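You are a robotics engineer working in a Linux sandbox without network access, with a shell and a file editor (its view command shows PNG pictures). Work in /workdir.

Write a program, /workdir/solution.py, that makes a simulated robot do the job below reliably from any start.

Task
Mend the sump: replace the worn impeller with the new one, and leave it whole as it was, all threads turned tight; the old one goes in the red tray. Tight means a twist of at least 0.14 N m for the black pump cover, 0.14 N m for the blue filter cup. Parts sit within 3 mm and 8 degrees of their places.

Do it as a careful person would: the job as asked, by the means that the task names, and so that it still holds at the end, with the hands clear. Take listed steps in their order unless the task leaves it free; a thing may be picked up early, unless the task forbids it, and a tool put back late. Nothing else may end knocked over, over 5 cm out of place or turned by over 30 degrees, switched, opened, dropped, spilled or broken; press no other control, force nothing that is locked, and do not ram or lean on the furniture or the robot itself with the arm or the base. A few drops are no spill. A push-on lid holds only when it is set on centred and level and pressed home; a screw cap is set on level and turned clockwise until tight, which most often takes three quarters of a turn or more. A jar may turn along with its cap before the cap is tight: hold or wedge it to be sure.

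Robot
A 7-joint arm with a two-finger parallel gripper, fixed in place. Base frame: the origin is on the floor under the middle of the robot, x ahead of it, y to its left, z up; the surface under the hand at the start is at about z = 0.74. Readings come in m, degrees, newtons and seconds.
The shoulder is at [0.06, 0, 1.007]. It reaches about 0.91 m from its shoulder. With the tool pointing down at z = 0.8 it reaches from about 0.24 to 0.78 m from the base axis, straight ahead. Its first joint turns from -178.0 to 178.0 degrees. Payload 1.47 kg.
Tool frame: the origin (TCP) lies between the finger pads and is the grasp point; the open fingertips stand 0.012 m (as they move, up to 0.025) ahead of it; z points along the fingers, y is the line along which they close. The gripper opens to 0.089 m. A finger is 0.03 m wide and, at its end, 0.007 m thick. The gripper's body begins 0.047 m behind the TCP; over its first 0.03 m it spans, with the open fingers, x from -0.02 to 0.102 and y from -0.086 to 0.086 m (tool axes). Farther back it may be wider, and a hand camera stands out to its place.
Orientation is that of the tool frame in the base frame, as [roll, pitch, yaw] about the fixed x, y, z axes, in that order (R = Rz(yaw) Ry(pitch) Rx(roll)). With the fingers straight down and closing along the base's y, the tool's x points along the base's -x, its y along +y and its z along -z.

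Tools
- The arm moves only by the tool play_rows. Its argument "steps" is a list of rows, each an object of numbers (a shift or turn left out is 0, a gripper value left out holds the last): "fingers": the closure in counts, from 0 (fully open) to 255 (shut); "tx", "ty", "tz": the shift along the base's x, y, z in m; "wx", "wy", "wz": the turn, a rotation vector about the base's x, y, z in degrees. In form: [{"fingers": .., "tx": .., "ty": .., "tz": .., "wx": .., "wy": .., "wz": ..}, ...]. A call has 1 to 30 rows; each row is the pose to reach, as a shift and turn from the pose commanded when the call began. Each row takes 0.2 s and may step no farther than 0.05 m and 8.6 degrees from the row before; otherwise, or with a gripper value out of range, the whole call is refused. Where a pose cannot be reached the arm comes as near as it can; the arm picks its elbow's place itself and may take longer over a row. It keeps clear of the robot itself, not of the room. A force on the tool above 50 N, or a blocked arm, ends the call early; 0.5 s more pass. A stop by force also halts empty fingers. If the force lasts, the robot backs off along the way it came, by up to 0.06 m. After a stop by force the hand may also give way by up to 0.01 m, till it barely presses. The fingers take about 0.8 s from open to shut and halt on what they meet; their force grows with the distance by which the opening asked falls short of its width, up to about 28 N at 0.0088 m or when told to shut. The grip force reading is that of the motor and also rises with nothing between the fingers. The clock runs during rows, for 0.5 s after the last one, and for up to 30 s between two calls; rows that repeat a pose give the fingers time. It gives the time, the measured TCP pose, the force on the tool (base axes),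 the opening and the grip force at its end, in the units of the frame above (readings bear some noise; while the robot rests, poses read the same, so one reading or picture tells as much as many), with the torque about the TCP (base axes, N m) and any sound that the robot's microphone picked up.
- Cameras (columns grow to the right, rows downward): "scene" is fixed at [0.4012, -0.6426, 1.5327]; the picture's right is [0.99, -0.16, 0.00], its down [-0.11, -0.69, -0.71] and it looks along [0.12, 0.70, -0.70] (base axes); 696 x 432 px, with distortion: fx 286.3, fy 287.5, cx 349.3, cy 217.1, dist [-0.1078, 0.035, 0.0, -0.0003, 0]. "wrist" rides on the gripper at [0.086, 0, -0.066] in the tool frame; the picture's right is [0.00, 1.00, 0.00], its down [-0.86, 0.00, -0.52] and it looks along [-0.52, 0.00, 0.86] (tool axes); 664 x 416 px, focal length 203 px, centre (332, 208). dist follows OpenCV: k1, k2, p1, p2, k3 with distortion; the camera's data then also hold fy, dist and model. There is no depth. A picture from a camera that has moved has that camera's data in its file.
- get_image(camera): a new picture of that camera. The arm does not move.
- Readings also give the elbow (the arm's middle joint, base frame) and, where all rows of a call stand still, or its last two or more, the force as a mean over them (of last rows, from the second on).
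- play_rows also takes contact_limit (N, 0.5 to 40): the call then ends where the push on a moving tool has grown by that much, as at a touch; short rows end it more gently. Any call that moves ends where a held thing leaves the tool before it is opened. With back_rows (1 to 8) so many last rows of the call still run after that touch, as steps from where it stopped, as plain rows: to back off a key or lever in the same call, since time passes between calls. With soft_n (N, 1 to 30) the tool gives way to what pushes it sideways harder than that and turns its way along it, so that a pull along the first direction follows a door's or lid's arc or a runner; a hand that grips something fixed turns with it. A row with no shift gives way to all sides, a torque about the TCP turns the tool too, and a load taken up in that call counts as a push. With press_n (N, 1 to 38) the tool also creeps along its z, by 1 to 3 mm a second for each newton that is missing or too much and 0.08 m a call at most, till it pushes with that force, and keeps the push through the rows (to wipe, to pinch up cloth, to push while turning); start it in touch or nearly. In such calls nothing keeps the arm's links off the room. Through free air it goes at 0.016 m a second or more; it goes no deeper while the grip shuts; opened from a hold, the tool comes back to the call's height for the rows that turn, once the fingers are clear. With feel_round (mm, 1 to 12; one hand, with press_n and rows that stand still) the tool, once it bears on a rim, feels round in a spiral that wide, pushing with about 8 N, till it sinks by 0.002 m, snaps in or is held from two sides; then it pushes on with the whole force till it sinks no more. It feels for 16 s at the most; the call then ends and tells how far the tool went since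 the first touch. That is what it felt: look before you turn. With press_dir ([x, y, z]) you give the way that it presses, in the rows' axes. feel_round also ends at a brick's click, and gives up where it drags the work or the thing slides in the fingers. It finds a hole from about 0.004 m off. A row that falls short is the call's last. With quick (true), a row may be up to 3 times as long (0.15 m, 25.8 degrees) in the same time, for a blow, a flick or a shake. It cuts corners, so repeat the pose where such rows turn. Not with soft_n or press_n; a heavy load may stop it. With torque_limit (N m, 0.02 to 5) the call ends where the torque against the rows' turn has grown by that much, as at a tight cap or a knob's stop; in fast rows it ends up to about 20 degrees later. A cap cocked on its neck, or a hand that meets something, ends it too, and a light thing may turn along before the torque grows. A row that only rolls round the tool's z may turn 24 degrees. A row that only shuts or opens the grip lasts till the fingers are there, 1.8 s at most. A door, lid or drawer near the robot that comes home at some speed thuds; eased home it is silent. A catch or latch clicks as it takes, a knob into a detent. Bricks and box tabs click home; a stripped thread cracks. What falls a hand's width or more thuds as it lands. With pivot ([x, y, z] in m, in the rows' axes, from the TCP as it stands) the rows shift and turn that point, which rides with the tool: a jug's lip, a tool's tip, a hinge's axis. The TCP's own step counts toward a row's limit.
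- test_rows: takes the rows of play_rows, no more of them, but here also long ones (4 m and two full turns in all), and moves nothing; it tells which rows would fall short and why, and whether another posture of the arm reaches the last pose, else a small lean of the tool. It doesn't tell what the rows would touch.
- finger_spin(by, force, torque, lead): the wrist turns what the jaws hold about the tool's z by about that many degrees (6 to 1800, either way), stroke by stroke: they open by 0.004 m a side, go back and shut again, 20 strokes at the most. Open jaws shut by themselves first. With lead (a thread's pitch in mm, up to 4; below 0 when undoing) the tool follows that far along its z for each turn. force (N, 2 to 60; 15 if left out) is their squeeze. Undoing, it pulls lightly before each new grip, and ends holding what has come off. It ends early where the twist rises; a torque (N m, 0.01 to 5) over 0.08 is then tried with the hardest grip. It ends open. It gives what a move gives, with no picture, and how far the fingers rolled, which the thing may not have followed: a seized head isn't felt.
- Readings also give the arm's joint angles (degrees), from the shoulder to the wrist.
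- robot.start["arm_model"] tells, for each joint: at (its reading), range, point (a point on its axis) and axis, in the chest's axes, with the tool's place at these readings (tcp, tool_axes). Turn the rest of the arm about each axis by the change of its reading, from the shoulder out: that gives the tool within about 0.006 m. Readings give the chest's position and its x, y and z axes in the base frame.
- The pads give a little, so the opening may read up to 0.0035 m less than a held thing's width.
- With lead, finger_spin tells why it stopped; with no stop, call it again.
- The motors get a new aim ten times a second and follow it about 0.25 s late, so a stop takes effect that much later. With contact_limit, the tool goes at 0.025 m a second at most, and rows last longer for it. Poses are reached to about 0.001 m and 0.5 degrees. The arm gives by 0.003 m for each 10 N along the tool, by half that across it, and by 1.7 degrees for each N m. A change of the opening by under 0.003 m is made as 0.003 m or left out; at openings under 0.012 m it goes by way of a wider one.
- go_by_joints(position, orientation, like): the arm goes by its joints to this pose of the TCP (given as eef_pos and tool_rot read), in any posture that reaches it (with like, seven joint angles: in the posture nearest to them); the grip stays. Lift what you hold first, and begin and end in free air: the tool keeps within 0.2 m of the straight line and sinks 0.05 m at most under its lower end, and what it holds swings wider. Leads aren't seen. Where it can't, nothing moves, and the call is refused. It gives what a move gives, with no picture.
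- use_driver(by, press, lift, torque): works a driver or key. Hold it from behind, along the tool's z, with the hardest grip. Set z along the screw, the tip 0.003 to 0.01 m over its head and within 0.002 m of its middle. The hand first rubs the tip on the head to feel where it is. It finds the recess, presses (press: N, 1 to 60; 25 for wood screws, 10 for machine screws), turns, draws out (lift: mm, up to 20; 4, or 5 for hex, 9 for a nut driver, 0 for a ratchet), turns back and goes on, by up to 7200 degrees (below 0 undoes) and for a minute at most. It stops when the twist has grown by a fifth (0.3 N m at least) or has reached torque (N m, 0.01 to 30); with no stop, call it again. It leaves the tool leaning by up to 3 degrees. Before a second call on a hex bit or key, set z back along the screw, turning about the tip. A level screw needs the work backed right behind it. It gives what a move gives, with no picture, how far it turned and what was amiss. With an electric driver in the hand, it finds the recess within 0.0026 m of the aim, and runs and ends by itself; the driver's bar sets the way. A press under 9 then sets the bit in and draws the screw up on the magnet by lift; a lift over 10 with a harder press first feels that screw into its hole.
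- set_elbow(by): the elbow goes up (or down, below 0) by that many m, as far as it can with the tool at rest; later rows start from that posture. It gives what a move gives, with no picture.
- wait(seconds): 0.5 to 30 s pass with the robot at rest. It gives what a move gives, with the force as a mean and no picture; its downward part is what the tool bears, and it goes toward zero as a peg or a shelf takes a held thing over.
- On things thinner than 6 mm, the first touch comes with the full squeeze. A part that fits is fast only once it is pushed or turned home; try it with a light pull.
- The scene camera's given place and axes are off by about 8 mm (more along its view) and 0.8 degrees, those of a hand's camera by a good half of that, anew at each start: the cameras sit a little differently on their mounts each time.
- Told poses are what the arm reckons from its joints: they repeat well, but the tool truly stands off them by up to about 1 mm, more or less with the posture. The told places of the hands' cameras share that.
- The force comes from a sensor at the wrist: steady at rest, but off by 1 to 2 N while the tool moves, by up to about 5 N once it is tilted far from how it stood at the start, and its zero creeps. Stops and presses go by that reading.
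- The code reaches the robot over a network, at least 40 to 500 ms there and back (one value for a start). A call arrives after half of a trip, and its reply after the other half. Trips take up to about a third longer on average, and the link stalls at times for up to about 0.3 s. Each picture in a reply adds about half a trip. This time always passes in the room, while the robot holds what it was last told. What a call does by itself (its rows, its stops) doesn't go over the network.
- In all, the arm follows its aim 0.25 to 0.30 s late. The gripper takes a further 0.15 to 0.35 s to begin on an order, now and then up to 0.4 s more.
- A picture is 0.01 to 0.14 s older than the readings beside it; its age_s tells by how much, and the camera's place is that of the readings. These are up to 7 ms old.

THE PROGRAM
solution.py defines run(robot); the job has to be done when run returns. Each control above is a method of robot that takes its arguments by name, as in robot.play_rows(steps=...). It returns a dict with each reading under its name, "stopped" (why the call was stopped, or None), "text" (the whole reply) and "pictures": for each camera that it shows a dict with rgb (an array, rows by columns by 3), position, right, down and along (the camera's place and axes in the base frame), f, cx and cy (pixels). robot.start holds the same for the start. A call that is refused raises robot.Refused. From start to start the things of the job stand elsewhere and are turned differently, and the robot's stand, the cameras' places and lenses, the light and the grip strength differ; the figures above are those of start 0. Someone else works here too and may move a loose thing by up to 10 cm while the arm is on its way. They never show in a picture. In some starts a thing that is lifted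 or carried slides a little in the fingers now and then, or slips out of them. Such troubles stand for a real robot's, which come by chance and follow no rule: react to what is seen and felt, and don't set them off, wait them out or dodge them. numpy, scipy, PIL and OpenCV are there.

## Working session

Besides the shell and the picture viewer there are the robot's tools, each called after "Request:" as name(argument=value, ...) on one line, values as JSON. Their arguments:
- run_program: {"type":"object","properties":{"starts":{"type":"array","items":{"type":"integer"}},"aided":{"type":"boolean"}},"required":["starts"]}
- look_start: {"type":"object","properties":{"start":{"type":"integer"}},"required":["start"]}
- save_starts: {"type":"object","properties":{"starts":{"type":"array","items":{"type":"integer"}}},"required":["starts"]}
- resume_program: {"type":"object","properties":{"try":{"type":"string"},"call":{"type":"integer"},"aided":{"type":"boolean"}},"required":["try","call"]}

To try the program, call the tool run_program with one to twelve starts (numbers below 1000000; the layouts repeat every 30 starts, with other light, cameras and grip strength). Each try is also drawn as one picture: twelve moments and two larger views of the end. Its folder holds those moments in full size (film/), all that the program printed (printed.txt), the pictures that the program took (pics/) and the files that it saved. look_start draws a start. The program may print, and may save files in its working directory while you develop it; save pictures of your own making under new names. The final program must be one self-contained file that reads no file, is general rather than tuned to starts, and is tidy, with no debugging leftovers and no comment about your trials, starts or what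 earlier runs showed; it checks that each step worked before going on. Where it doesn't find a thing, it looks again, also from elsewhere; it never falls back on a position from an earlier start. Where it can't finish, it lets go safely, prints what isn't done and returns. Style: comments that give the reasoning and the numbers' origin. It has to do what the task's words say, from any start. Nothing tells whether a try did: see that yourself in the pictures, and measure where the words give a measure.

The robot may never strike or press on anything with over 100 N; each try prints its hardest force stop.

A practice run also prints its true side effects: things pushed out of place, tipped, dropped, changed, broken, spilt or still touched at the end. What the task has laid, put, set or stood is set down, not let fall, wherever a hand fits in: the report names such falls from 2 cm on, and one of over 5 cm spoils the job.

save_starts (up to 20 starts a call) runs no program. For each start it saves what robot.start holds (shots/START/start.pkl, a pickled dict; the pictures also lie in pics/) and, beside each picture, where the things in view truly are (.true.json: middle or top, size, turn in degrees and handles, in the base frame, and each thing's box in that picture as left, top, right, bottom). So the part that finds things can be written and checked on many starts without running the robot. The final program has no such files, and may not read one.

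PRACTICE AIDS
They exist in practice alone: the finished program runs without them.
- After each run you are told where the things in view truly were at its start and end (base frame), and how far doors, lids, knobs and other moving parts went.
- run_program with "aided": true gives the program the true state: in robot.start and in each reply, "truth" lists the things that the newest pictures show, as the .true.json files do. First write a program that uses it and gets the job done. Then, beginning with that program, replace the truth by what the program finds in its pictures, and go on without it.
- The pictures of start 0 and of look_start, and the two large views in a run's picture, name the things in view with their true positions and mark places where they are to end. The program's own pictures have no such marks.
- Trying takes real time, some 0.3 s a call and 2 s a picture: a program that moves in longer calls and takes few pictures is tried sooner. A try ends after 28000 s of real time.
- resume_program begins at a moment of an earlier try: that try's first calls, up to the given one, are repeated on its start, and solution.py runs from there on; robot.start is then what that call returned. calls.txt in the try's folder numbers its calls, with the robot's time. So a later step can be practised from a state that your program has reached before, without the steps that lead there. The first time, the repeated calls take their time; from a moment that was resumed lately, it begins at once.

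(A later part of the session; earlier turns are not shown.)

```bash
cd /workdir; cat > dev/last.sh <<'EOF'
#!/bin/sh
# events after the last drop, condensed
f=/workdir/runs/$1/events.txt; n=$(grep -n "DROP\|{.*left the tool" $f | tail -1 | cut -d: -f1)
tail -n +$n $f | grep -v "${3:-3 sp 0.13\|3 sp 0.003\|3 sp 0.05\|3 sp 0.07\|3 sp 0.02\|3 sp 0.01[358]\|3 sp 0.04}\|> plan\|> put_on\|> take_off" | sed "s/ d \[[^]]*\]//; s/; the commanded pose.*\[\]//; s/{'contact_limit': 3.5}//; s/ [0-9.]*s$//; s/   */ /g" | cut -c1-150 | head -${2:-20}
EOF
for s in 52 56 59 57; do echo == $s; sh dev/last.sh 033_start$s 19; done
```

```text
== 52
[801 1948] ! DROP grey spray arm fall 0.092 [-0.116 -0.039 0.105]
[801 1948] ! put_on forced
[809 1961] loc arm 3 sp 0.012 q 0.62 [0.5153, -0.3566, 0.7472] yaw -88.4 tilt 0.1 err [-0.7, -0.6, -0.8] y -88.0 t 0
[809 1961] loc arm 3 sp 0.012 q 0.61 [0.5154, -0.3572, 0.7476] yaw -88.4 tilt 176.6 err [-0.6, -1.2, -0.4] y -88.0 t 0
[809 1961] < plan_grip [ 0.5154 -0.3566 0.768 91.5787 9.9962 0.2755 0.047 ] 
[811 1976] loc arm 1 sp 0.006 q 0.60 [0.5155, -0.357, 0.7478] yaw -88.3 tilt 0.0 err [-0.5, -1.0, -0.2] y -88.0 t 0
[813 1982] row 13: touch [0.5153, -0.3643, 0.8149] [-0.6, 0.1, -0.6]
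[813 1982] ! put_on the fingers met something on their way to the grey spray arm
[821 1999] loc arm 3 sp 0.012 q 0.58 [0.5159, -0.3564, 0.7477] yaw -88.3 tilt 1.2 err [-0.1, -0.4, -0.3] y -88.0 t 0
[821 1999] loc arm 3 sp 0.012 q 0.57 [0.5157, -0.3561, 0.7476] yaw -88.2 tilt 174.1 err [-0.3, -0.1, -0.4] y -88.0 t 0
[821 1999] < plan_grip [ 0.5158 -0.3565 0.768 91.62 9.996 0.2827 0.047 ] 
[823 2012] loc arm 1 sp 0.006 q 0.60 [0.5155, -0.3566, 0.7478] yaw -88.4 tilt 0.0 err [-0.5, -0.6, -0.2] y -88.0 t 0
[825 2018] row 14: touch [0.515, -0.3632, 0.8108] [-1.2, 0.0, -0.9]
[825 2018] ! put_on the fingers met something on their way to the grey spray arm
[833 2035] loc arm 3 sp 0.012 q 0.61 [0.5157, -0.3565, 0.7477] yaw -88.4 tilt 0.8 err [-0.3, -0.5, -0.3] y -88.0 t 0
[833 2035] loc arm 3 sp 0.012 q 0.61 [0.5158, -0.3572, 0.7483] yaw -88.3 tilt 173.2 err [-0.2, -1.2, 0.3] y -88.0 t 0
[833 2035] < plan_grip [ 0.5157 -0.3565 0.768 91.6457 9.9959 0.2872 0.047 ] 
[835 2050] loc arm 1 sp 0.006 q 0.60 [0.5158, -0.3569, 0.7478] yaw -88.3 tilt 0.0 err [-0.2, -0.9, -0.2] y -88.0 t 0
[837 2056] row 13: touch [0.5153, -0.3646, 0.8146] [-0.6, 0.1, 0.4]
== 56
[127 346] ! DROP grey spray arm fall 0.063 [-0.141 -0.09 0.073]
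[127 346] ! take_off forced
[135 358] loc arm 3 sp 0.012 q 0.65 [0.5076, -0.3004, 0.7481] yaw -98.3 tilt 1.0 err [-0.4, -0.4, 0.1] y -98.0 t 0
[135 358] loc arm 3 sp 0.012 q 0.64 [0.5074, -0.3005, 0.7479] yaw -98.2 tilt 173.0 err [-0.6, -0.5, -0.1] y -98.0 t 0
[135 358] < plan_grip [ 0.5076 -0.3005 0.7702 81.6873 24.7373 -3.6144 0.047 ] 
[137 372] loc arm 1 sp 0.006 q 0.53 [0.5074, -0.301, 0.7482] yaw -98.1 tilt 0.0 err [-0.6, -1.0, 0.2] y -98.0 t 0
[139 376] row 7: touch [0.5064, -0.3073, 0.7838] [-0.8, -0.3, 1.1]
[139 376] ! take_off the fingers met something on their way to the grey spray arm
[147 392] loc arm 3 sp 0.012 q 0.65 [0.5076, -0.3005, 0.7479] yaw -98.3 tilt 0.8 err [-0.4, -0.5, -0.1] y -98.0 t 0
[147 392] loc arm 3 sp 0.012 q 0.63 [0.5074, -0.3007, 0.7478] yaw -98.2 tilt 173.1 err [-0.6, -0.7, -0.2] y -98.0 t 0
[147 392] < plan_grip [ 0.5076 -0.3005 0.7702 81.6614 24.7357 -3.6256 0.047 ] 
[149 406] loc arm 1 sp 0.006 q 0.54 [0.5075, -0.301, 0.7482] yaw -98.2 tilt 0.0 err [-0.5, -1.0, 0.2] y -98.0 t 0
[151 410] row 8: touch [0.5063, -0.3069, 0.7836] [-1.0, -0.1, 1.4]
[151 410] ! take_off the fingers met something on their way to the grey spray arm
[159 427] loc arm 3 sp 0.012 q 0.65 [0.5075, -0.3006, 0.7479] yaw -98.3 tilt 1.5 err [-0.5, -0.6, -0.1] y -98.0 t 0
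[159 427] loc arm 3 sp 0.012 q 0.63 [0.5073, -0.3004, 0.7477] yaw -98.2 tilt 173.0 err [-0.7, -0.4, -0.3] y -98.0 t 0
[159 427] < plan_grip [ 0.5074 -0.3006 0.7702 81.6468 24.7348 -3.6319 0.047 ] 
[161 444] loc arm 1 sp 0.006 q 0.53 [0.5074, -0.3006, 0.7482] yaw -98.1 tilt 0.0 err [-0.6, -0.6, 0.2] y -98.0 t 0
[163 448] row 8: touch [0.5069, -0.3059, 0.784] [-1.2, -0.2, 1.5]
== 59
[660 1348] ! DROP grey spray arm fall 0.077 [-0.132 -0.035 0.093]
[660 1348] ! put_on forced
[668 1360] loc arm 3 sp 0.012 q 0.62 [0.4984, -0.2943, 0.7475] yaw -94.4 tilt 2.1 err [-0.6, 0.7, -0.5] y -94.0 t 0
[668 1360] loc arm 3 sp 0.012 q 0.62 [0.4982, -0.2952, 0.7477] yaw -94.5 tilt 173.6 err [-0.8, -0.2, -0.3] y -94.0 t 0
[668 1360] < plan_grip [ 0.4984 -0.2943 0.7695 85.6007 19.9411 -1.5341 0.047 ] 
[670 1373] loc arm 1 sp 0.006 q 0.62 [0.4979, -0.2945, 0.7478] yaw -94.3 tilt 0.0 err [-1.1, 0.5, -0.2] y -94.0 t 0
[673 1381] row 4: touch [0.4973, -0.2987, 0.7742] [1.0, 0.0, 0.4]
[673 1381] ! put_on the fingers met something on their way to the grey spray arm
[681 1398] loc arm 3 sp 0.012 q 0.64 [0.4983, -0.2943, 0.7472] yaw -94.4 tilt 0.8 err [-0.7, 0.7, -0.8] y -94.0 t 0
[681 1398] loc arm 3 sp 0.012 q 0.60 [0.4982, -0.2944, 0.7469] yaw -94.4 tilt 174.3 err [-0.8, 0.6, -1.1] y -94.0 t 0
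[681 1398] < plan_grip [ 0.4983 -0.2943 0.7695 85.5313 19.9392 -1.5583 0.047 ] 
[683 1412] loc arm 1 sp 0.006 q 0.64 [0.4983, -0.2947, 0.7478] yaw -94.3 tilt 0.0 err [-0.7, 0.3, -0.2] y -94.0 t 0
[686 1420] row 4: touch [0.4972, -0.2975, 0.775] [1.2, 0.1, 0.3]
[686 1420] ! put_on the fingers met something on their way to the grey spray arm
[694 1436] loc arm 3 sp 0.012 q 0.62 [0.4983, -0.2944, 0.7474] yaw -94.4 tilt 0.2 err [-0.7, 0.6, -0.6] y -94.0 t 0
[694 1436] loc arm 3 sp 0.012 q 0.57 [0.4982, -0.2946, 0.7474] yaw -94.4 tilt 174.9 err [-0.8, 0.4, -0.6] y -94.0 t 0
[694 1436] < plan_grip [ 0.4984 -0.2944 0.7695 85.5742 19.9404 -1.5434 0.047 ] 
[696 1448] loc arm 1 sp 0.006 q 0.62 [0.4982, -0.2946, 0.7478] yaw -94.3 tilt 0.0 err [-0.8, 0.4, -0.2] y -94.0 t 0
[699 1456] row 3: touch [0.4981, -0.2985, 0.7779] [-0.1, -0.1, 0.8]
== 57
[723 1802] ! DROP yellow bearing ring fall 0.080 [-0.027 0.119 0.095]
[723 1802] ! put_on forced
[731 1814] loc ring 3 sp 0.012 q 0.64 [0.632, -0.1461, 0.746] yaw -82.3 tilt 1.2 err [-1.0, -0.1, -0.0] y -81.0 t 0
[731 1814] loc ring 3 sp 0.012 q 0.59 [0.6319, -0.1459, 0.7461] yaw -82.3 tilt 178.2 err [-1.1, 0.1, 0.1] y -81.0 t 0
[731 1814] < plan_grip [ 0.6298 -0.1298 0.7579 -82.3222 -54.5069 -7.3481 0.036 ] 
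[734 1824] loc ring 1 sp 0.006 q 0.63 [0.6319, -0.1456, 0.7459] yaw -82.3 tilt 0.0 err [-1.1, 0.4, -0.1] y -81.0 t 0
[736 1830] row 14: touch [0.6291, -0.1222, 0.765] [0.3, -1.0, 2.3]
[736 1830] ! put_on the fingers met something on their way to the yellow bearing ring
[745 1845] loc ring 3 sp 0.012 q 0.59 [0.632, -0.146, 0.7461] yaw -82.3 tilt 1.9 err [-1.0, 0.0, 0.1] y -81.0 t 0
[745 1845] loc ring 3 sp 0.012 q 0.61 [0.6318, -0.146, 0.746] yaw -82.3 tilt 176.3 err [-1.2, -0.0, 0.0] y -81.0 t 0
[745 1845] < plan_grip [ 0.6298 -0.1297 0.7579 -82.3222 -54.5069 -7.3481 0.036 ] 
[748 1857] loc ring 1 sp 0.006 q 0.61 [0.6318, -0.1453, 0.7459] yaw -82.3 tilt 0.0 err [-1.2, 0.7, -0.1] y -81.0 t 0
[750 1862] row 15: touch [0.6294, -0.123, 0.765] [-0.1, -1.2, 2.4]
[750 1862] ! put_on the fingers met something on their way to the yellow bearing ring
[757 1874] loc ring 3 sp 0.012 q 0.63 [0.6322, -0.1461, 0.7464] yaw -82.3 tilt 1.7 err [-0.8, -0.1, 0.4] y -81.0 t 0
[757 1874] loc ring 3 sp 0.012 q 0.60 [0.6321, -0.1459, 0.7464] yaw -82.3 tilt 176.9 err [-0.9, 0.1, 0.4] y -81.0 t 0
[757 1874] < plan_grip [ 0.63 -0.1297 0.7579 -82.3222 -54.5069 -7.3481 0.036 ] 
[760 1885] loc ring 1 sp 0.006 q 0.63 [0.6321, -0.1455, 0.7459] yaw -82.3 tilt 0.0 err [-0.9, 0.5, -0.1] y -81.0 t 0
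[762 1890] row 14: touch [0.6289, -0.1223, 0.7651] [-0.1, -1.4, 2.4]
```

```bash
cd /workdir; ls; wc -l dev/*.py solution.py; cat dev/build.sh
```

```text
cams.py
dev
pics
runs
shots
solution.py
start0
tab.py
    66 dev/arm.py
    15 dev/cases.py
    24 dev/drops.py
    14 dev/ds.py
    19 dev/e1.py
    39 dev/e10.py
    11 dev/e11.py
    99 dev/e12.py
   143 dev/e13.py
    18 dev/e2.py
    25 dev/e3.py
    31 dev/e4.py
    16 dev/e5.py
    25 dev/e6.py
    15 dev/e7.py
    10 dev/e8.py
    15 dev/e9.py
     7 dev/ed.py
    22 dev/flip.py
    44 dev/harness.py
   834 dev/job.py
    71 dev/lib.py
    12 dev/mont.py
   171 dev/motion.py
    94 dev/parts.py
    15 dev/rect.py
   168 dev/shapes.py
   269 dev/sight.py
    20 dev/stats.py
    32 dev/t1.py
    21 dev/t10.py
    20 dev/t2.py
    21 dev/t3.py
    17 dev/t4.py
    17 dev/t5.py
    16 dev/t6.py
    19 dev/t7.py
     8 dev/t8.py
     6 dev/t9.py
    21 dev/topple.py
    46 dev/tune.py
    17 dev/v.py
     5 dev/w.py
  1612 solution.py
  4190 total
#!/bin/sh
cd /workdir; cat dev/shapes.py > solution.py; for f in parts sight motion job; do printf '\n\n' >> solution.py; cat dev/$f.py >> solution.py; done
for f in "$@"; do cat dev/$f.py >> solution.py; done
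python3 -c "import ast;ast.parse(open('/workdir/solution.py').read())"; wc -l solution.py
```

```bash
cd /workdir; cat dev/shapes.py dev/parts.py
```

```text
"""Mends the sump: takes it apart, lays the worn impeller in the red tray, fits the new one and builds it up again.

Each part holds down or covers the next, so they come off in the order hub cap, spray arm, bearing ring, filter cup,
screen, pump cover. They are stood on bare bench and go back in the reverse order.

Everything is found in the wrist camera's pictures, by laying the edges of simple solid models on the edges seen.
The parts fit with about 0.5 mm of play, far less than the camera's given place is off, so the camera is first
calibrated on the sump itself. Loose things may be moved, slide in the fingers or fall, so each is looked for anew
before a grip and measured in the fingers before it is fitted. A step that fails its check raises Trouble and is
begun again from what the pictures show then.

Lengths are in m (in mm where solids are drawn up), angles in degrees; poses are 4 x 4 matrices in the base frame.
"""

import contextlib
import copy
import functools
import itertools

import cv2
import numpy as np
from scipy.spatial.transform import Rotation

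MM = 0.001
RANDOM = np.random.default_rng(0)


# ---------------------------------------------------------------------------------------------------------------------
# Poses and solids
# ---------------------------------------------------------------------------------------------------------------------

def frame(place=(0, 0, 0), turn=(0, 0, 0)):
    """A pose from a place and a rotation vector."""
    pose = np.eye(4)
    pose[:3, :3] = Rotation.from_rotvec(turn, degrees=True).as_matrix()
    pose[:3, 3] = place
    return pose


def spun(degrees):
    """A turn about z."""
    return frame(turn=(0, 0, degrees))


def carried(pose, points):
    """Points given in a pose's own frame, in the frame round it."""
    return points @ pose[:3, :3].T + pose[:3, 3]


def heading(pose):
    return np.degrees(np.arctan2(pose[1, 0], pose[0, 0]))


def tilt(pose):
    return np.degrees(np.arccos(np.clip(pose[2, 2], -1, 1)))


def nearest(angle, to, period=360):
    """The angle, changed by whole periods to come nearest to another."""
    return angle + period * round((to - angle) / period)


class Solid:
    """A flat outline drawn up from one height to another. Its edges are rows of [point, direction, normal of one
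    face, normal of the other]; an edge shows where one of its faces is turned to the eye. Each kind of solid gives
    its `extent` and, by outside(xy), how far points lie outside its outline."""

    def __init__(self, low, high):
        self.low, self.high = low * MM, high * MM

    def lattice(self, pitch):
        """Points that fill the solid, about `pitch` apart."""
        spans = (*self.extent.T, (self.low, self.high))
        xs, ys, levels = (np.linspace(a, b, int((b - a) / pitch) + 2) for a, b in spans)
        xy = np.stack(np.meshgrid(xs, ys), -1).reshape(-1, 2)
        xy = xy[self.outside(xy) < 0.5 * MM]
        return np.c_[np.tile(xy, (len(levels), 1)), np.repeat(levels, len(xy))]

    def holds(self, points):
        return (self.outside(points[:, :2]) < 0) & (points[:, 2] > self.low) & (points[:, 2] < self.high)

    def rims(self, points, normals, which):
        """The edges round the outline, at the top (t) and the bottom (b)."""
        rows = [np.zeros((0, 4, 3))]
        for letter, z, up in (("t", self.high, 1), ("b", self.low, -1)):
            if letter in which:
                edge = np.zeros((len(points), 4, 3))
                edge[:, 0, :2], edge[:, 0, 2] = points, z
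                edge[:, 1, :2] = normals[:, ::-1] * [-1, 1]
                edge[:, 2, :2], edge[:, 3, 2] = normals, up
                rows.append(edge)
        return np.concatenate(rows)

    def flanks(self, eye):
        """The edges that only this eye sees; flat walls have none."""
        return np.zeros((0, 4, 3))


class Disc(Solid):
    """A cylinder or, with a bore, a tube. `rims` names the edges that show: t(op), b(ottom), i(nner top)."""

    def __init__(self, radius, low, high, rims="tb", bore=0, at=(0, 0)):
        super().__init__(low, high)
        self.radius, self.bore, self.at = radius * MM, bore * MM, np.array(at) * MM
        self.extent = self.at + [[-self.radius], [self.radius]]
        self.edges = np.r_[self.circle(self.radius, 1, rims), self.circle(self.bore, -1, "t" if "i" in rims else "")]

    def circle(self, radius, side, which):
        # The count grows with the root of the radius, so that big rims do not outvote small ones.
        angles = np.linspace(0, 2 * np.pi, int(8 * np.sqrt(radius / MM)) + 8, endpoint=False)
        ways = np.c_[np.cos(angles), np.sin(angles)]
        return self.rims(self.at + radius * ways, side * ways, which)

    def outside(self, xy):
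        r = np.linalg.norm(xy - self.at, axis=-1)
        return np.maximum(r - self.radius, self.bore - r) if self.bore else r - self.radius

    def flanks(self, eye):
        """The two lines where the round wall turns away from the eye."""
        way = eye[:2] - self.at
        heights = np.arange(self.low + 2 * MM, self.high - MM, 2 * MM)
        if np.linalg.norm(way) <= self.radius or not len(heights):
            return super().flanks(eye)
        angles = np.arctan2(way[1], way[0]) + np.array([-1, 1]) * np.arccos(self.radius / np.linalg.norm(way))
        edge = np.zeros((2, len(heights), 4, 3))
        edge[..., 0, :2] = (self.at + self.radius * np.c_[np.cos(angles), np.sin(angles)])[:, None]
        edge[..., 0, 2], edge[..., 1, 2] = heights, 1
        return edge.reshape(-1, 4, 3)


class Slab(Solid):
    """A prism whose corners go anticlockwise round a convex outline."""

    def __init__(self, corners, low, high, rims="tb", turn=0):
        super().__init__(low, high)
        self.corners = np.array(corners, float) @ spun(turn)[:2, :2].T * MM
        self.extent = np.array([self.corners.min(axis=0), self.corners.max(axis=0)])
        sides = np.roll(self.corners, -1, axis=0) - self.corners
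        lengths = np.linalg.norm(sides, axis=1)
        self.normals = sides[:, ::-1] * [1, -1] / lengths[:, None]
        counts = np.round(lengths / max(3 * MM, lengths.max() / 24)).astype(int)
        side = np.repeat(np.arange(len(sides)), counts)
        shares = np.concatenate([(np.arange(n) + 0.5) / max(n, 1) for n in counts])
        self.edges = self.rims(self.corners[side] + shares[:, None] * sides[side], self.normals[side], rims)

    def outside(self, xy):
        return (xy @ self.normals.T - np.sum(self.normals * self.corners, axis=1)).max(axis=-1)


def box(x0, x1, y0, y1, low, high, **more):
    return Slab([(x0, y0), (x1, y0), (x1, y1), (x0, y1)], low, high, **more)


def hidden(solids, points, eye):
    """Which points have one of the solids between them and the eye (all in the solids' frame). A ray's first 1.5 mm
    do not count, so that no edge is hidden by its own solid."""
    rays = eye - points
    rise = np.where(np.abs(rays[:, 2]) < 1e-6, 1e-6, rays[:, 2])
    first = 1.5 * MM / np.linalg.norm(rays, axis=1)
    result = np.zeros(len(points), bool)
    for solid in solids:
        ends = (np.array([[solid.low], [solid.high]]) - points[:, 2]) / rise
        near, far = np.maximum(ends.min(axis=0), first), np.minimum(ends.max(axis=0), 1)
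        crossing = np.flatnonzero(near < far)
        along = np.linspace(near[crossing], far[crossing], 16)
        inside = solid.outside(points[crossing, :2] + along[..., None] * rays[crossing, :2]) < -0.2 * MM
        result[crossing] |= inside.any(axis=0)
    return result
# ---------------------------------------------------------------------------------------------------------------------
# The parts. Their sizes (mm) are measured on them: widths between the jaws, heights by touch, the rest in pictures.
# ---------------------------------------------------------------------------------------------------------------------

class Thing:
    """A part's model, with its origin under the middle of its foot.

    period: the turn after which it looks the same (0 if it is round).
    seat: where its foot is in the whole sump; that frame stands on the bench, with the filter cup toward -y.
    neck, waist: the height at which it is taken and its width there, from above and from the side."""

    def __init__(self, name, solids, colour, period=0, seat=None, neck=(0, 0), waist=None):
        self.name, self.solids, self.colour, self.period = name, solids, colour, period
        self.neck, self.waist = np.array(neck) * MM, np.array(waist or neck) * MM
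        self.seat = None if seat is None else frame(np.array(seat) * MM)
        self.height = max(solid.high for solid in solids)
        self.middle = np.array([0, 0, self.height / 2])
        self.edges = np.concatenate([solid.edges for solid in solids])
        self.radius = np.linalg.norm(self.edges[:, 0, :2], axis=1).max()
        # Shuffled, so that the first few points are a fair sample of all.
        self.flesh = RANDOM.permutation(np.concatenate([solid.lattice(3 * MM) for solid in solids]))


def impeller(name, colour):
    """A plate with a slot underneath for the shaft's blade, a hub and six vanes."""
    plate = [Disc(27, 0, 2.5), box(-3.5, 3.5, -2.5, 2.5, 0, 1, rims="b")]
    hub = [Disc(9, 0, 24, ""), Disc(8, 24, 25, "t")]
    vanes = [box(8, 26.5, 2.2, 3.8, 2.5, 10, rims="t", turn=turn) for turn in range(0, 360, 60)]
    return Thing(name, plate + hub + vanes, colour, period=60, seat=(0, 0, 38), neck=(19, 18), waist=(1, 54))


def spray_arm():
    """A hub with two tapering blades, each with four nozzles."""
    outline = [(20, -17.5), (148, -11), (162, -4), (162, 4), (148, 11), (20, 17.5)]
    blades = [Slab(outline, 2, 14, turn=turn) for turn in (0, 180)]
    nozzles = [Disc(3, 16, 16, "t", at=(side * x, side * y))
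               for side in (1, -1) for x, y in ((48, 5), (78, -5), (108, 5), (143, -3))]
    return Thing("grey spray arm", [Disc(23.5, 0, 16, "tbi", bore=9.5), *blades, *nozzles],
                 "pale", period=180, seat=(0, 0, 116), neck=(6, 47))


WORN, NEW, ARM = impeller("worn impeller", "brown"), impeller("new impeller", "pale"), spray_arm()
CAP = Thing("red hub cap", [Disc(13, 0, 15.5, "b"), Disc(5.3, 0, 1, "b"), Disc(11.3, 15.5, 17, "t")],
            "red", seat=(0, 0, 133), neck=(7, 26))
RING = Thing("yellow bearing ring", [Disc(18, 0, 12, "tbi", bore=9.4)], "yellow", seat=(0, 0, 104), neck=(6.5, 36))
# The cup is turned by the bar on its lid.
CUP = Thing("blue filter cup",
            [Disc(20.5, 0, 39, "b"), Disc(27, 39, 41.5), box(-21, 21, -5.5, 5.5, 41.5, 57.5, rims="t")],
            "blue", period=180, seat=(0, -66, 36), neck=(50, 12), waist=(39, 54))
# The screen is taken by its collar. Its hole for the cup lets it fit one way only.
SCREEN = Thing("steel screen",
               [Disc(95, 0, 3, "t", bore=15.5), Disc(21, 3, 18, "tbi", bore=15.5), Disc(22.5, 3, 3, "t", at=(0, -66))],
               "pale", period=360, seat=(0, 0, 72), neck=(10, 42))
# The cover is a hollow base, a tower by which it is turned, and the spindle for ring, arm and cap.
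COVER = Thing("black pump cover",
              [Disc(41, 0, 31.5), Disc(36.5, 0, 1, "b"), Disc(14.8, 31.5, 67.5, "t"), Disc(8, 68, 96),
               Disc(5, 96, 107, "t")],
              "black", seat=(0, 0, 36), neck=(47, 30), waist=(52, 30))
# The bowl, with the pump's neck inside it, the two rails on which it stands and a box round its hose stubs.
BOWL = Thing("sump",
             [Disc(100, 30, 80, "t", bore=97), Disc(100, 0, 36, ""), Disc(35, 36, 47, "ti", bore=32.5),
              *[box(x, x + 22, -105, 105, 0, 30, rims="") for x in (-85, 63)], box(-70, 70, 90, 122, 30, 62, rims="")],
             "pale", period=360)
TRAY = Thing("red tray",
             [box(-60, 60, -50, 50, 0, 4, rims="b"),
              *[box(-x, x, y - 3, y, 4, 25, rims="t", turn=turn)
                for x, y, turn in ((60, 50, 0), (50, 60, 90), (60, 50, 180), (50, 60, 270))]],
             "red", period=180)

STACK = (CAP, ARM, RING, CUP, SCREEN, COVER)  # in the order in which they come off
THREADED = (CUP, COVER)
PITCH = 0.004  # both threads take one turn and rise by this much in it

TIPS = 0.0245  # how far the fingertips stand ahead of the TCP at openings under 0.04 m (0.012 m when wide open)
PAD = 0.020  # where a thing is held: just behind the tips, which then stay clear of what lies under it


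def fingers(gap):
    """The two fingers in the tool's frame: 30 mm wide, reaching back 47 mm to the body and thickening toward it."""
    half, tip = gap / MM / 2, np.interp(gap, [0.04, 0.06, 0.089], [TIPS / MM, 21, 12])
    return [box(-15, 15, *sorted((side * half, side * (half + thick))), -47, end, rims="")
            for side in (1, -1) for thick, end in ((8, tip), (15, tip - 16), (32, tip - 45))]


@functools.lru_cache(64)
def hand_points(gap):
    """Points on the hand in the tool's frame: those of the fingers, and those of the rest. The rest is the body with
    the camera (from the gripper's data), the wrist, and the camera's line of sight to the pads, which has to stay
    free too if a grip is to be checked."""
    body = [box(-20, 102, -45, 45, -100, -47), box(-20, 20, -86, 86, -77, -47),
            Disc(50, -200, -90), Disc(125, -300, -200)]
    sight = np.linspace([0.045, 0, -0.025], [0.086, 0, -0.066], 6)
    return (np.concatenate([solid.lattice(9 * MM) for solid in fingers(gap)]),
            np.concatenate([sight, *[solid.lattice(22 * MM) for solid in body]]))
```

```bash
cd /workdir; cat dev/sight.py dev/motion.py
```

```text
# ---------------------------------------------------------------------------------------------------------------------
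# Finding a model in pictures
# ---------------------------------------------------------------------------------------------------------------------

# Light and colour cast vary, so each picture is scaled until the wooden bench has this colour.
WOOD = np.array([120.0, 90.0, 66.0])
# The parts' colours beside the wood's, as logarithms of red / green, blue / green and brightness: the usual values
# and their play. Brightness has most play, because of shadows and glints.
COLOURS = {"wood": ((0, 0, -0.1), (0.13, 0.2, 1.0)),
           "red": ((0.6, 0.1, -0.3), (0.3, 0.2, 1.2)),
           "blue": ((-0.65, 0.72, -0.2), (0.3, 0.3, 1.2)),
           "yellow": ((-0.06, -0.7, 0), (0.18, 0.38, 1.2)),
           "brown": ((-0.03, -0.06, -0.8), (0.1, 0.13, 0.55)),
           "pale": ((-0.25, 0.25, 0.5), (0.13, 0.14, 0.7)),
           "black": ((-0.25, 0.27, -0.9), (0.13, 0.14, 0.6))}
# Edges are sought in brightness, red less green and yellow less blue.
CHANNELS = np.array([[1 / 3, 1, 0.5], [1 / 3, -1, 0.5], [1 / 3, 0, -1]], np.float32)
# A model in its true place has half or more of its edges borne out; grain and shadows bear out up to a third.
SURE = 0.33


def wood_colour(rgb):
    """The median of the brownish pixels in the upper half of a picture of the bench, where no fingers are."""
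    pixels = rgb[: len(rgb) // 2].reshape(-1, 3).astype(float)
    r, g, b = pixels.T
    return np.median(pixels[(r > 1.05 * g) & (g > 1.05 * b) & (g > 30)], axis=0)


def sample(image, pixels):
    """The image's values between its pixels, for any array of [column, row]; 0 outside it."""
    flat = pixels.reshape(-1, pixels.shape[-2], 2).astype(np.float32)
    return cv2.remap(image, flat, None, cv2.INTER_LINEAR).reshape(pixels.shape[:-1] + image.shape[2:])


def camera_pose(picture):
    pose = frame(picture["position"])
    axes = np.array([picture[axis] for axis in ("right", "down", "along")]).T
    pose[:3, :3] = Rotation.from_matrix(axes).as_matrix()
    return pose


class View:
    """A picture of the wrist camera, with the poses of the tool and of the camera (as told, and as corrected)."""

    def __init__(self, picture, mount, gap, wood):
        # The centre is given from the picture's corner, while arrays count from the first pixel's middle.
        self.f, self.middle = picture["f"], np.array([picture["cx"], picture["cy"]]) - 0.5
        self.camera = self.told = camera_pose(picture)
        self.tool, self.fingers = self.told @ np.linalg.inv(mount), fingers(gap)
        self.rgb = (picture["rgb"] * (WOOD / wood)).astype(np.float32)
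        self.size = np.array(self.rgb.shape[1::-1])
        self.channels = cv2.GaussianBlur(self.rgb @ CHANNELS, (0, 0), 0.6)
        self.maps = {}

    def project(self, points, camera=None):
        local = carried(np.linalg.inv(self.camera if camera is None else camera), points)
        return self.middle + self.f * local[..., :2] / np.maximum(local[..., 2:], 0.01)

    def likeness(self, colour):
        """For each pixel, how like that colour it is (0 to 1). The fingers are blanked, lest they pass for a part."""
        if colour not in self.maps:
            r, g, b = np.moveaxis(np.log((cv2.GaussianBlur(self.rgb, (0, 0), 0.8) + 8) / (WOOD + 8)), -1, 0)
            usual, play = COLOURS[colour]
            off = np.sum(((np.dstack([r - g, b - g, (r + g + b) / 3]) - usual) / play) ** 2, axis=-1)
            like = (1 / (1 + off ** 2)).astype(np.float32)
            for solid in self.fingers:
                corners = np.array([[*corner, z] for corner in solid.corners for z in (solid.low, solid.high)])
                cv2.fillConvexPoly(like, cv2.convexHull(self.project(carried(self.tool, corners)).astype(np.int32)), 0)
            self.maps[colour] = like
        return self.maps[colour]

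    def shows(self, colour, points):
        """How like that colour the picture is at these points in the room."""
        return sample(self.likeness(colour), self.project(points))

    def grain(self, blur):
        """For each pixel the direction of the edges near it, as the cosine and sine of twice their angle; shorter
        where they run every way or are faint (a slope under 2.5 % of the brightness is mostly noise)."""
        if blur not in self.maps:
            dx, dy = (cv2.Sobel(self.channels, -1, *order, scale=1 / 8) for order in ((1, 0), (0, 1)))
            xx, xy, yy = (cv2.GaussianBlur(np.sum(a * b, axis=-1), (0, 0), blur)
                          for a, b in ((dx, dx), (dx, dy), (dy, dy)))
            faint = 0.025 * (self.channels[..., 0] + 25)
            self.maps[blur] = np.dstack([yy - xx, -2 * xy]) / (xx + yy + faint ** 2)[..., None]
        return self.maps[blur]

    def rate(self, thing, poses, blur, count):
        """A quick rating of many poses by `count` edge points: edges that run as the thing's own do, and its colour
        inside its outline but not 4 mm outside. Five points more are counted than show, so a few prove little."""
        local = (np.linalg.inv(self.camera) @ poses).astype(np.float32)
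        turn, shift = local[:, :3, :3], local[:, None, :3, 3]
        edges = thing.edges[np.linspace(0, len(thing.edges) - 1, count).astype(int)].astype(np.float32)

        def pixels(points):
            seen = (turn.reshape(-1, 3) @ points.T.astype(np.float32)).reshape(len(poses), 3, -1)
            seen = seen.transpose(0, 2, 1) + shift
            return self.middle.astype(np.float32) + seen[..., :2] * (self.f / np.maximum(seen[..., 2:], 0.01))

        eye = -(shift @ turn)[:, 0]
        first, second = (eye @ edges[:, k].T > np.sum(edges[:, k] * edges[:, 0], axis=1) for k in (2, 3))
        shown, outline = first | second, first ^ second
        at = pixels(edges[:, 0])
        u, v = np.moveaxis(pixels(edges[:, 0] + MM * edges[:, 1]) - at, -1, 0)
        grain = sample(self.grain(blur), at)
        agree = (grain[..., 0] * (u * u - v * v) + grain[..., 1] * 2 * u * v) / (u * u + v * v + 1e-9)
        rates = 2 * np.sum(agree * shown, axis=1) / (shown.sum(axis=1) + 5)
        if thing.colour:
            inside = sample(self.likeness(thing.colour), pixels(thing.flesh[: count // 2]))
            outside = sample(self.likeness(thing.colour), pixels(edges[:, 0] + 4 * MM * (edges[:, 2] + edges[:, 3])))
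            rates += inside.mean(axis=1) - np.sum(outside * outline, axis=1) / (outline.sum(axis=1) + 5)
        return rates

    def visible(self, thing, pose, others):
        """The edges of a thing that are in this picture, and behind neither itself, the fingers nor other things."""
        eye = carried(np.linalg.inv(pose), self.camera[:3, 3])
        facing = np.einsum("nij,nj->ni", thing.edges[:, 2:], eye - thing.edges[:, 0]) > 0
        edges = np.concatenate([thing.edges[facing.any(axis=1)], *[solid.flanks(eye) for solid in thing.solids]])
        pixels = self.project(carried(pose, edges[:, 0]))
        edges = edges[((pixels > 6) & (pixels < self.size - 6)).all(axis=1)]
        screens = [(other.solids, place) for other, place in others if other is not thing]
        for solids, place in [(thing.solids, pose), (self.fingers, self.tool), *screens]:
            back = np.linalg.inv(place)
            edges = edges[~hidden(solids, carried(back @ pose, edges[:, 0]), carried(back, self.camera[:3, 3]))]
        return edges

    def match(self, edges, pose, reach):
        """Looks square to each edge, up to `reach` pixels, for the step in the picture that is strongest and nearest
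        and runs the same way. Gives the edges' normals, the pixels found and how clear each step is (0 to 1)."""
        pixels = self.project(carried(pose, edges[:, 0]))
        along = self.project(carried(pose, edges[:, 0] + 0.1 * MM * edges[:, 1])) - pixels
        along /= np.linalg.norm(along, axis=1, keepdims=True) + 1e-9
        normals = along[:, ::-1] * [1, -1]
        offsets = np.arange(-reach - 1, reach + 1.01, 0.5)
        lines = pixels[:, None] + offsets[:, None] * normals[:, None]
        strip = np.array([sample(self.channels, lines + k * along[:, None]) for k in (-1, 0, 1)])
        across = np.linalg.norm((strip[:, :, 2:] - strip[:, :, :-2]).mean(axis=0), axis=-1)
        sideways = np.linalg.norm(strip[2] - strip[0], axis=-1)[:, 2:-2] / 2
        left, peak, right = across[:, :-2], across[:, 1:-1], across[:, 2:]
        faint = 0.03 * (strip[1, :, 2:-2, 0] + 25)
        clear = np.clip((peak ** 2 - 2 * sideways ** 2) / (peak ** 2 + faint ** 2), 0, 1)
        clear *= (peak >= left) & (peak > right)
        best = np.argmax(clear * np.sqrt(peak) * np.exp(-(offsets[2:-2] / reach) ** 2), axis=1)
        # A parabola through the peak and its neighbours places the step between the samples.
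        pick = np.arange(len(edges)), best
        bend = np.minimum(left[pick] - 2 * peak[pick] + right[pick], -1e-6)
        found = offsets[2:-2][best] + np.clip(0.25 * (left[pick] - right[pick]) / bend, -0.25, 0.25)
        return normals, pixels + found[:, None] * normals, clear[pick]


def as_seen(thing, view, pose):
    """A copy of the thing with just those edges that this picture shows clearly, each moved to where it is seen.
    Fitted to a later picture, it tells how the thing has slid in the fingers, free of the model's own errors."""
    edges = view.visible(thing, pose, ())
    _, found, clear = view.match(edges, pose, 1.5)
    points = carried(np.linalg.inv(view.camera) @ pose, edges[:, 0])
    points[:, :2] = (found - view.middle) / view.f * points[:, 2:]
    edges[:, 0] = carried(np.linalg.inv(pose) @ view.camera, points)
    flanks = ~edges[:, 2].any(axis=1)
    edges[flanks, 2:] = carried(np.linalg.inv(pose), view.camera[:3, 3]) - edges[flanks, :1]
    seen = copy.copy(thing)
    seen.edges, seen.solids, seen.colour = edges[clear > 0.6], [], None
    return seen


def adjust(views, arrange, spread, others, reaches):
    """Moves things until their edges lie on those in the pictures, matching them anew for each reach (pixels).
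    arrange(x) gives the camera's shift on its mount (or None) and the things with their poses, for numbers x that are
    0 give or take `spread`. Returns x and the share of the edges that the pictures bear out to within a pixel."""
    x, spread = np.zeros(len(spread)), np.array(spread, float)
    pairs = []

    def misses(x):
        mount, things = arrange(x * spread)
        result = []
        for view, index, points, normals, found, _ in pairs:
            pixels = view.project(carried(things[index][1], points), None if mount is None else view.told @ mount)
            result.append(np.sum(normals * (pixels - found), axis=1))
        return np.concatenate(result)

    for reach in reaches:
        mount, things = arrange(x * spread)
        pairs.clear()
        for view in views:
            if mount is not None:
                view.camera = view.told @ mount
            for index, (thing, pose) in enumerate(things):
                edges = view.visible(thing, pose, [*things, *others])
                if len(edges):
                    pairs.append((view, index, edges[:, 0], *view.match(edges, pose, reach)))
        if not pairs:
            return x * spread, 0.0
        clear = np.concatenate([pair[-1] for pair in pairs])
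        # Gauss-Newton steps, with Cauchy weights against false matches and the spread as a prior.
        for _ in range(4):
            miss = misses(x)
            slopes = np.array([(misses(x + 1e-3 * unit) - miss) / 1e-3 for unit in np.eye(len(x))])
            weighted = slopes * clear / (1 + (miss / (0.3 * reach)) ** 2)
            x = x - np.linalg.solve(weighted @ slopes.T + np.eye(len(x)), weighted @ miss + x)
    return x * spread, float(np.sum(clear * np.exp(-misses(x) ** 2)) / (len(clear) + 10))


def varied(pose, axes, x):
    """The pose shifted and turned by each row of x, along and about the given axes."""
    x = np.atleast_2d(x)
    moves = np.tile(np.eye(4), (len(x), 1, 1))
    moves[:, :3, :3], moves[:, :3, 3] = Rotation.from_rotvec(x[:, 3:], degrees=True).as_matrix(), x[:, :3]
    return axes @ moves @ np.linalg.inv(axes) @ pose


def search(thing, views, pose, axes, spread, drop):
    """The six changes of a pose, within `spread`, that suit the pictures best. Many are drawn at random; the best of
    them climb by ever smaller random steps while the worst third drops out. drop(points), if given, tells how far
    each set of points would fall, so that only poses which rest on something are drawn."""
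    # A rating is felt some 4 mm away, so one pose is drawn for each 4 mm by which the edges can move.
    points = carried(np.linalg.inv(axes) @ pose, thing.edges[:, 0])
    levers = np.sqrt(np.sum(points ** 2, axis=1, keepdims=True) - points ** 2).max(axis=0)
    notch = np.r_[[4 * MM] * 3, np.degrees(4 * MM / levers)]
    notches = np.maximum(2 * spread / notch * [1, 1, drop is None, 1, 1, 1], 1)
    count = int(np.clip(notches.prod(), 400, 150000 if drop else 60000))

    def batches(x):
        return np.array_split(x, len(x) // 4000 + 1)

    def rate(x, blur, detail):
        poses = (varied(pose, axes, batch) for batch in batches(x))
        return np.concatenate([np.mean([view.rate(thing, some, blur, detail) for view in views], 0) for some in poses])

    x = RANDOM.uniform(-spread, spread, (count, 6))
    if drop:
        outline = np.c_[thing.edges[:, 0], np.ones(len(thing.edges))][:: len(thing.edges) // 50]
        for batch in batches(x):
            batch[:, 2] -= drop((varied(pose, axes, batch)[:, :3] @ outline.T).transpose(0, 2, 1))
    x = x[np.argsort(-rate(x, 2.5, 60))[: max(24, count // 200)]]
    stride = max(1, notches.prod() / count) ** (1 / max(1, np.sum(notches > 1)))
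    while stride > 0.1:
        steps = np.minimum(spread, notch * stride) * RANDOM.normal(0, 0.6, (len(x), 40, 6))
        steps[:, 0] = 0
        young = np.clip(x[:, None] + steps, -spread, spread)
        blur = 2.5 if stride > 0.4 else 1.5 if stride > 0.2 else 0.8
        rates = rate(young.reshape(-1, 6), blur, 150).reshape(len(x), 40)
        x = young[np.arange(len(x)), rates.argmax(axis=1)][np.argsort(-rates.max(axis=1))[: max(6, len(x) * 2 // 3)]]
        stride *= 0.7
    return x[:6]


def locate(thing, views, pose, spread, axes=None, others=(), drop=None):
    """Where a thing is, given a guess and how far off that may be: three shifts and three turns, along and about
    axes that, if not given, stand upright in its middle. Returns the pose and how well the pictures bear it out."""
    axes = frame(carried(pose, thing.middle), (0, 0, heading(pose))) if axes is None else axes
    turn_shows = thing.period > 0 or spread[3] > 45 or 30 < tilt(np.linalg.inv(axes) @ pose) < 150
    spread = np.array(spread, float) * [1, 1, 1, 1, 1, turn_shows]
    free = np.flatnonzero(spread)

    def polish(rough):
        start, pivot = varied(pose, axes, rough)[0], axes @ frame(rough[:3])

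        def moved(x):
            return varied(start, pivot, np.eye(6)[free].T @ x)[0]

        play = np.minimum(spread, [0.003] * 3 + [3] * 3)[free]
        x, share = adjust(views, lambda x: (None, [(thing, moved(x))]), play, others, (2, 1.5, 1.5))
        if thing.colour:
            colour = np.mean([view.shows(thing.colour, carried(moved(x), thing.flesh[:300])) for view in views])
            share *= min(1, 0.3 + 2 * colour)
        # Of two fits that are about as good, the one nearer to the guess is likelier.
        return share - 0.08 * np.linalg.norm((rough[free] + x) / spread[free]), moved(x), share

    fits = map(polish, [np.zeros(6), *search(thing, views, pose, axes, spread, drop)])
    return max(fits, key=lambda fit: fit[0])[1:]
# ---------------------------------------------------------------------------------------------------------------------
# The arm. A stance is [x, y, z, yaw, lean about x, lean about y]: the tool points down with its x along the yaw, and
# is then leant. The yaw is not wrapped, so that it also tells how far the last joint is wound.
# ---------------------------------------------------------------------------------------------------------------------

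SHOULDER = np.array([0.06, 0.0, 1.007])  # from the robot's data, as is the widest opening
WIDEST = 0.0889
TOUCH = 3.5  # N; just above the 1 to 2 N by which the force reads wrong while the tool moves
UP = np.array([0, 0, 1.0, 0, 0, 0])
YAW = np.array([0, 0, 0, 1.0, 0, 0])


class Trouble(Exception):
    """A step went wrong; it may be tried again."""


class Slipped(Trouble):
    """What the fingers held has left them."""


def bearing(place):
    """The direction of a place from the shoulder."""
    return np.degrees(np.arctan2(place[1] - SHOULDER[1], place[0] - SHOULDER[0]))


def lean_of(stance):
    return np.linalg.norm(stance[4:])


def wound(stance):
    """The last joint stands at about the bearing less the yaw, so this tells how far it is from its middle."""
    return stance[3] - bearing(stance)


def pose_of(stance):
    return frame(stance[:3], (*stance[4:], 0)) @ spun(stance[3]) @ frame(turn=(180, 0, 0))


def stance_of(pose, near=None):
    """The stance for a pose of the tool, with its yaw nearest to `near` or else with the wrist wound least."""
    way = np.arctan2(-pose[0, 2], pose[1, 2])
    lean = np.array([np.cos(way), np.sin(way), 0]) * (180 - tilt(pose))
    yaw = heading(frame(turn=-lean) @ pose)
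    return np.r_[pose[:3, 3], nearest(yaw, bearing(pose[:3, 3]) if near is None else near), lean[:2]]


def backed_off(stance, rise):
    """The stance, drawn back along the tool until it is so much higher."""
    along = pose_of(stance)[:3, 2]
    return stance + np.r_[along * rise / along[2], 0, 0, 0]


def reachable(stance):
    """From the arm's model: the wrist's middle lies 0.247 m behind the TCP and 0.076 m to the side; the upper arm is
    0.298 m long and the forearm 0.351 m, with its axis 13 degrees below the line from elbow to wrist. The last joint
    turns by 175 degrees, of which 20 are kept in hand, and more where a lean makes its angle less certain. A tool
    that comes into line with the forearm flips the wrist over, so it has to stay 10 degrees short of that."""
    along = pose_of(stance)[:3, 2]
    flange = stance[:3] - 0.247 * along - SHOULDER
    stretch = np.hypot(flange @ along, np.linalg.norm(np.cross(flange, along)) - 0.076)
    if not 0.14 < stretch < 0.643 or abs(wound(stance)) > 155 - 0.6 * lean_of(stance):
        return False
    reach = np.linalg.norm(flange[:2])
    at_wrist = np.arccos((0.351 ** 2 + stretch ** 2 - 0.298 ** 2) / (2 * 0.351 * stretch))
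    forearm = np.arctan2(flange[2], reach - 0.076) - at_wrist
    return np.degrees(np.arctan2(along[:2] @ flange[:2] / reach, -along[2]) - forearm) + 13 < 80


def within_reach(stance):
    """The stance, drawn toward the middle of the arm's range until it is reached with 2 cm of height to spare."""
    stance = np.array(stance, float)
    for _ in range(60):
        if reachable(stance + UP * 0.02):
            break
        stance[:2] += 0.03 * ([0.45, 0] - stance[:2])
    return stance


def closure(gap):
    return int(round(255 * (1 - np.clip(gap / WIDEST, 0, 1))))


def line(start, goal, step, turn):
    """The stances from start to goal, at most `step` m and `turn` degrees apart."""
    way = goal - start
    count = max(np.linalg.norm(way[:3]) / step, (abs(way[3]) + lean_of(way)) / turn, 1)
    return np.linspace(start, goal, int(np.ceil(count - 1e-6)) + 1)


class Arm:
    """Rows count from the pose last commanded, so this class keeps track of that pose, and of the last reply."""

    def __init__(self, robot):
        self.robot, self.sounds = robot, []
        self.now = self.stance = None
        self.adopt(robot.start)

    def adopt(self, reply):
        """Takes the measured pose as the commanded one, as the robot does when a call ends anywhere else."""
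        self.now = reply
        pose = frame(reply["eef_pos"])
        pose[:3, :3] = Rotation.from_euler("xyz", reply["tool_rot"], degrees=True).as_matrix()
        self.stance = stance_of(pose, bearing(pose[:3, 3]) - reply["joint angles"][6])

    @property
    def gap(self):
        return self.now["finger_gap"]

    @property
    def twisted(self):
        """Whether the elbow, which the arm places itself, has drifted far out of the upright plane."""
        return abs(self.now["joint angles"][2]) > 30 or abs(self.now["joint angles"][4]) > 100

    def play(self, rows, **options):
        """Plays rows. Returns why they ended early, or None."""
        self.now = self.robot.play_rows(steps=rows, **options)
        self.sounds += [text for text in self.now["text"].splitlines() if "heard" in text]
        why = self.now["stopped"] or ("out of reach" if "out of reach" in self.now["text"] else None)
        if why or "press_n" in options:
            before = self.stance
            self.adopt(self.now)
            if why and "row's line" in why:
                # After a touch the commanded pose stays on the rows' line, as far along as the tool got.
                way = np.array([rows[-1].get(axis, 0.0) for axis in ("tx", "ty", "tz")] + [0, 0, 0])
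                self.stance = before + way * (way @ (self.stance - before)) / (way @ way + 1e-12)
        if why and "left the tool" in why:
            raise Slipped(why)
        return why

    def row(self, stance, gap):
        turn = Rotation.from_matrix(pose_of(stance)[:3, :3] @ pose_of(self.stance)[:3, :3].T).as_rotvec(degrees=True)
        row = dict(zip(("tx", "ty", "tz", "wx", "wy", "wz"), np.r_[stance[:3] - self.stance[:3], turn].tolist()))
        return row if gap is None else {**row, "fingers": closure(gap)}

    def follow(self, stances, gap=None, **options):
        """One row for each stance and one more to come to rest, in calls of 20, which turn by less than 180 degrees."""
        for first in range(0, len(stances), 20):
            batch = [*stances[first:first + 20], *([stances[-1]] if first + 20 >= len(stances) else [])]
            why = self.play([self.row(stance, gap) for stance in batch], **options)
            if why:
                return why
            self.stance = np.array(batch[-1])
        return None

    def move(self, goal, step=0.03, turn=8, **options):
        """Straight to the goal, well within a row's limits of 0.05 m and 8.6 degrees."""
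        return self.follow(line(self.stance, goal, step, turn)[1:], **options)

    def feel_to(self, goal, step=0.004):
        """Straight to the goal, or until the hand meets something. Tells whether it did."""
        return self.move(goal, step=step, contact_limit=TOUCH) is not None

    def lower(self, z, step=0.002):
        """Feels its way down to z. A stop acts 0.25 s late: at 2 mm a row that is 2.5 mm, or some 5 N more."""
        return self.feel_to(self.stance + UP * (z - self.stance[2]), step)

    def rise(self, z):
        if z > self.stance[2] + MM:
            self.move(self.stance + UP * (z - self.stance[2]), step=0.02)

    def go_upright(self, stance):
        """Goes by the joints to a stance in free air, with the elbow in the upright plane through the tool."""
        angles = Rotation.from_matrix(pose_of(stance)[:3, :3]).as_euler("xyz", degrees=True).tolist()
        posture = [bearing(stance), 0, 0, 90, 0, 90, -wound(stance)]
        try:
            self.adopt(self.robot.go_by_joints(position=stance[:3].tolist(), orientation=angles, like=posture))
        except self.robot.Refused:
            self.adopt(self.robot.set_elbow(by=0.3))

    def fingers(self, gap):
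        self.play([{"fingers": closure(gap)}])
```

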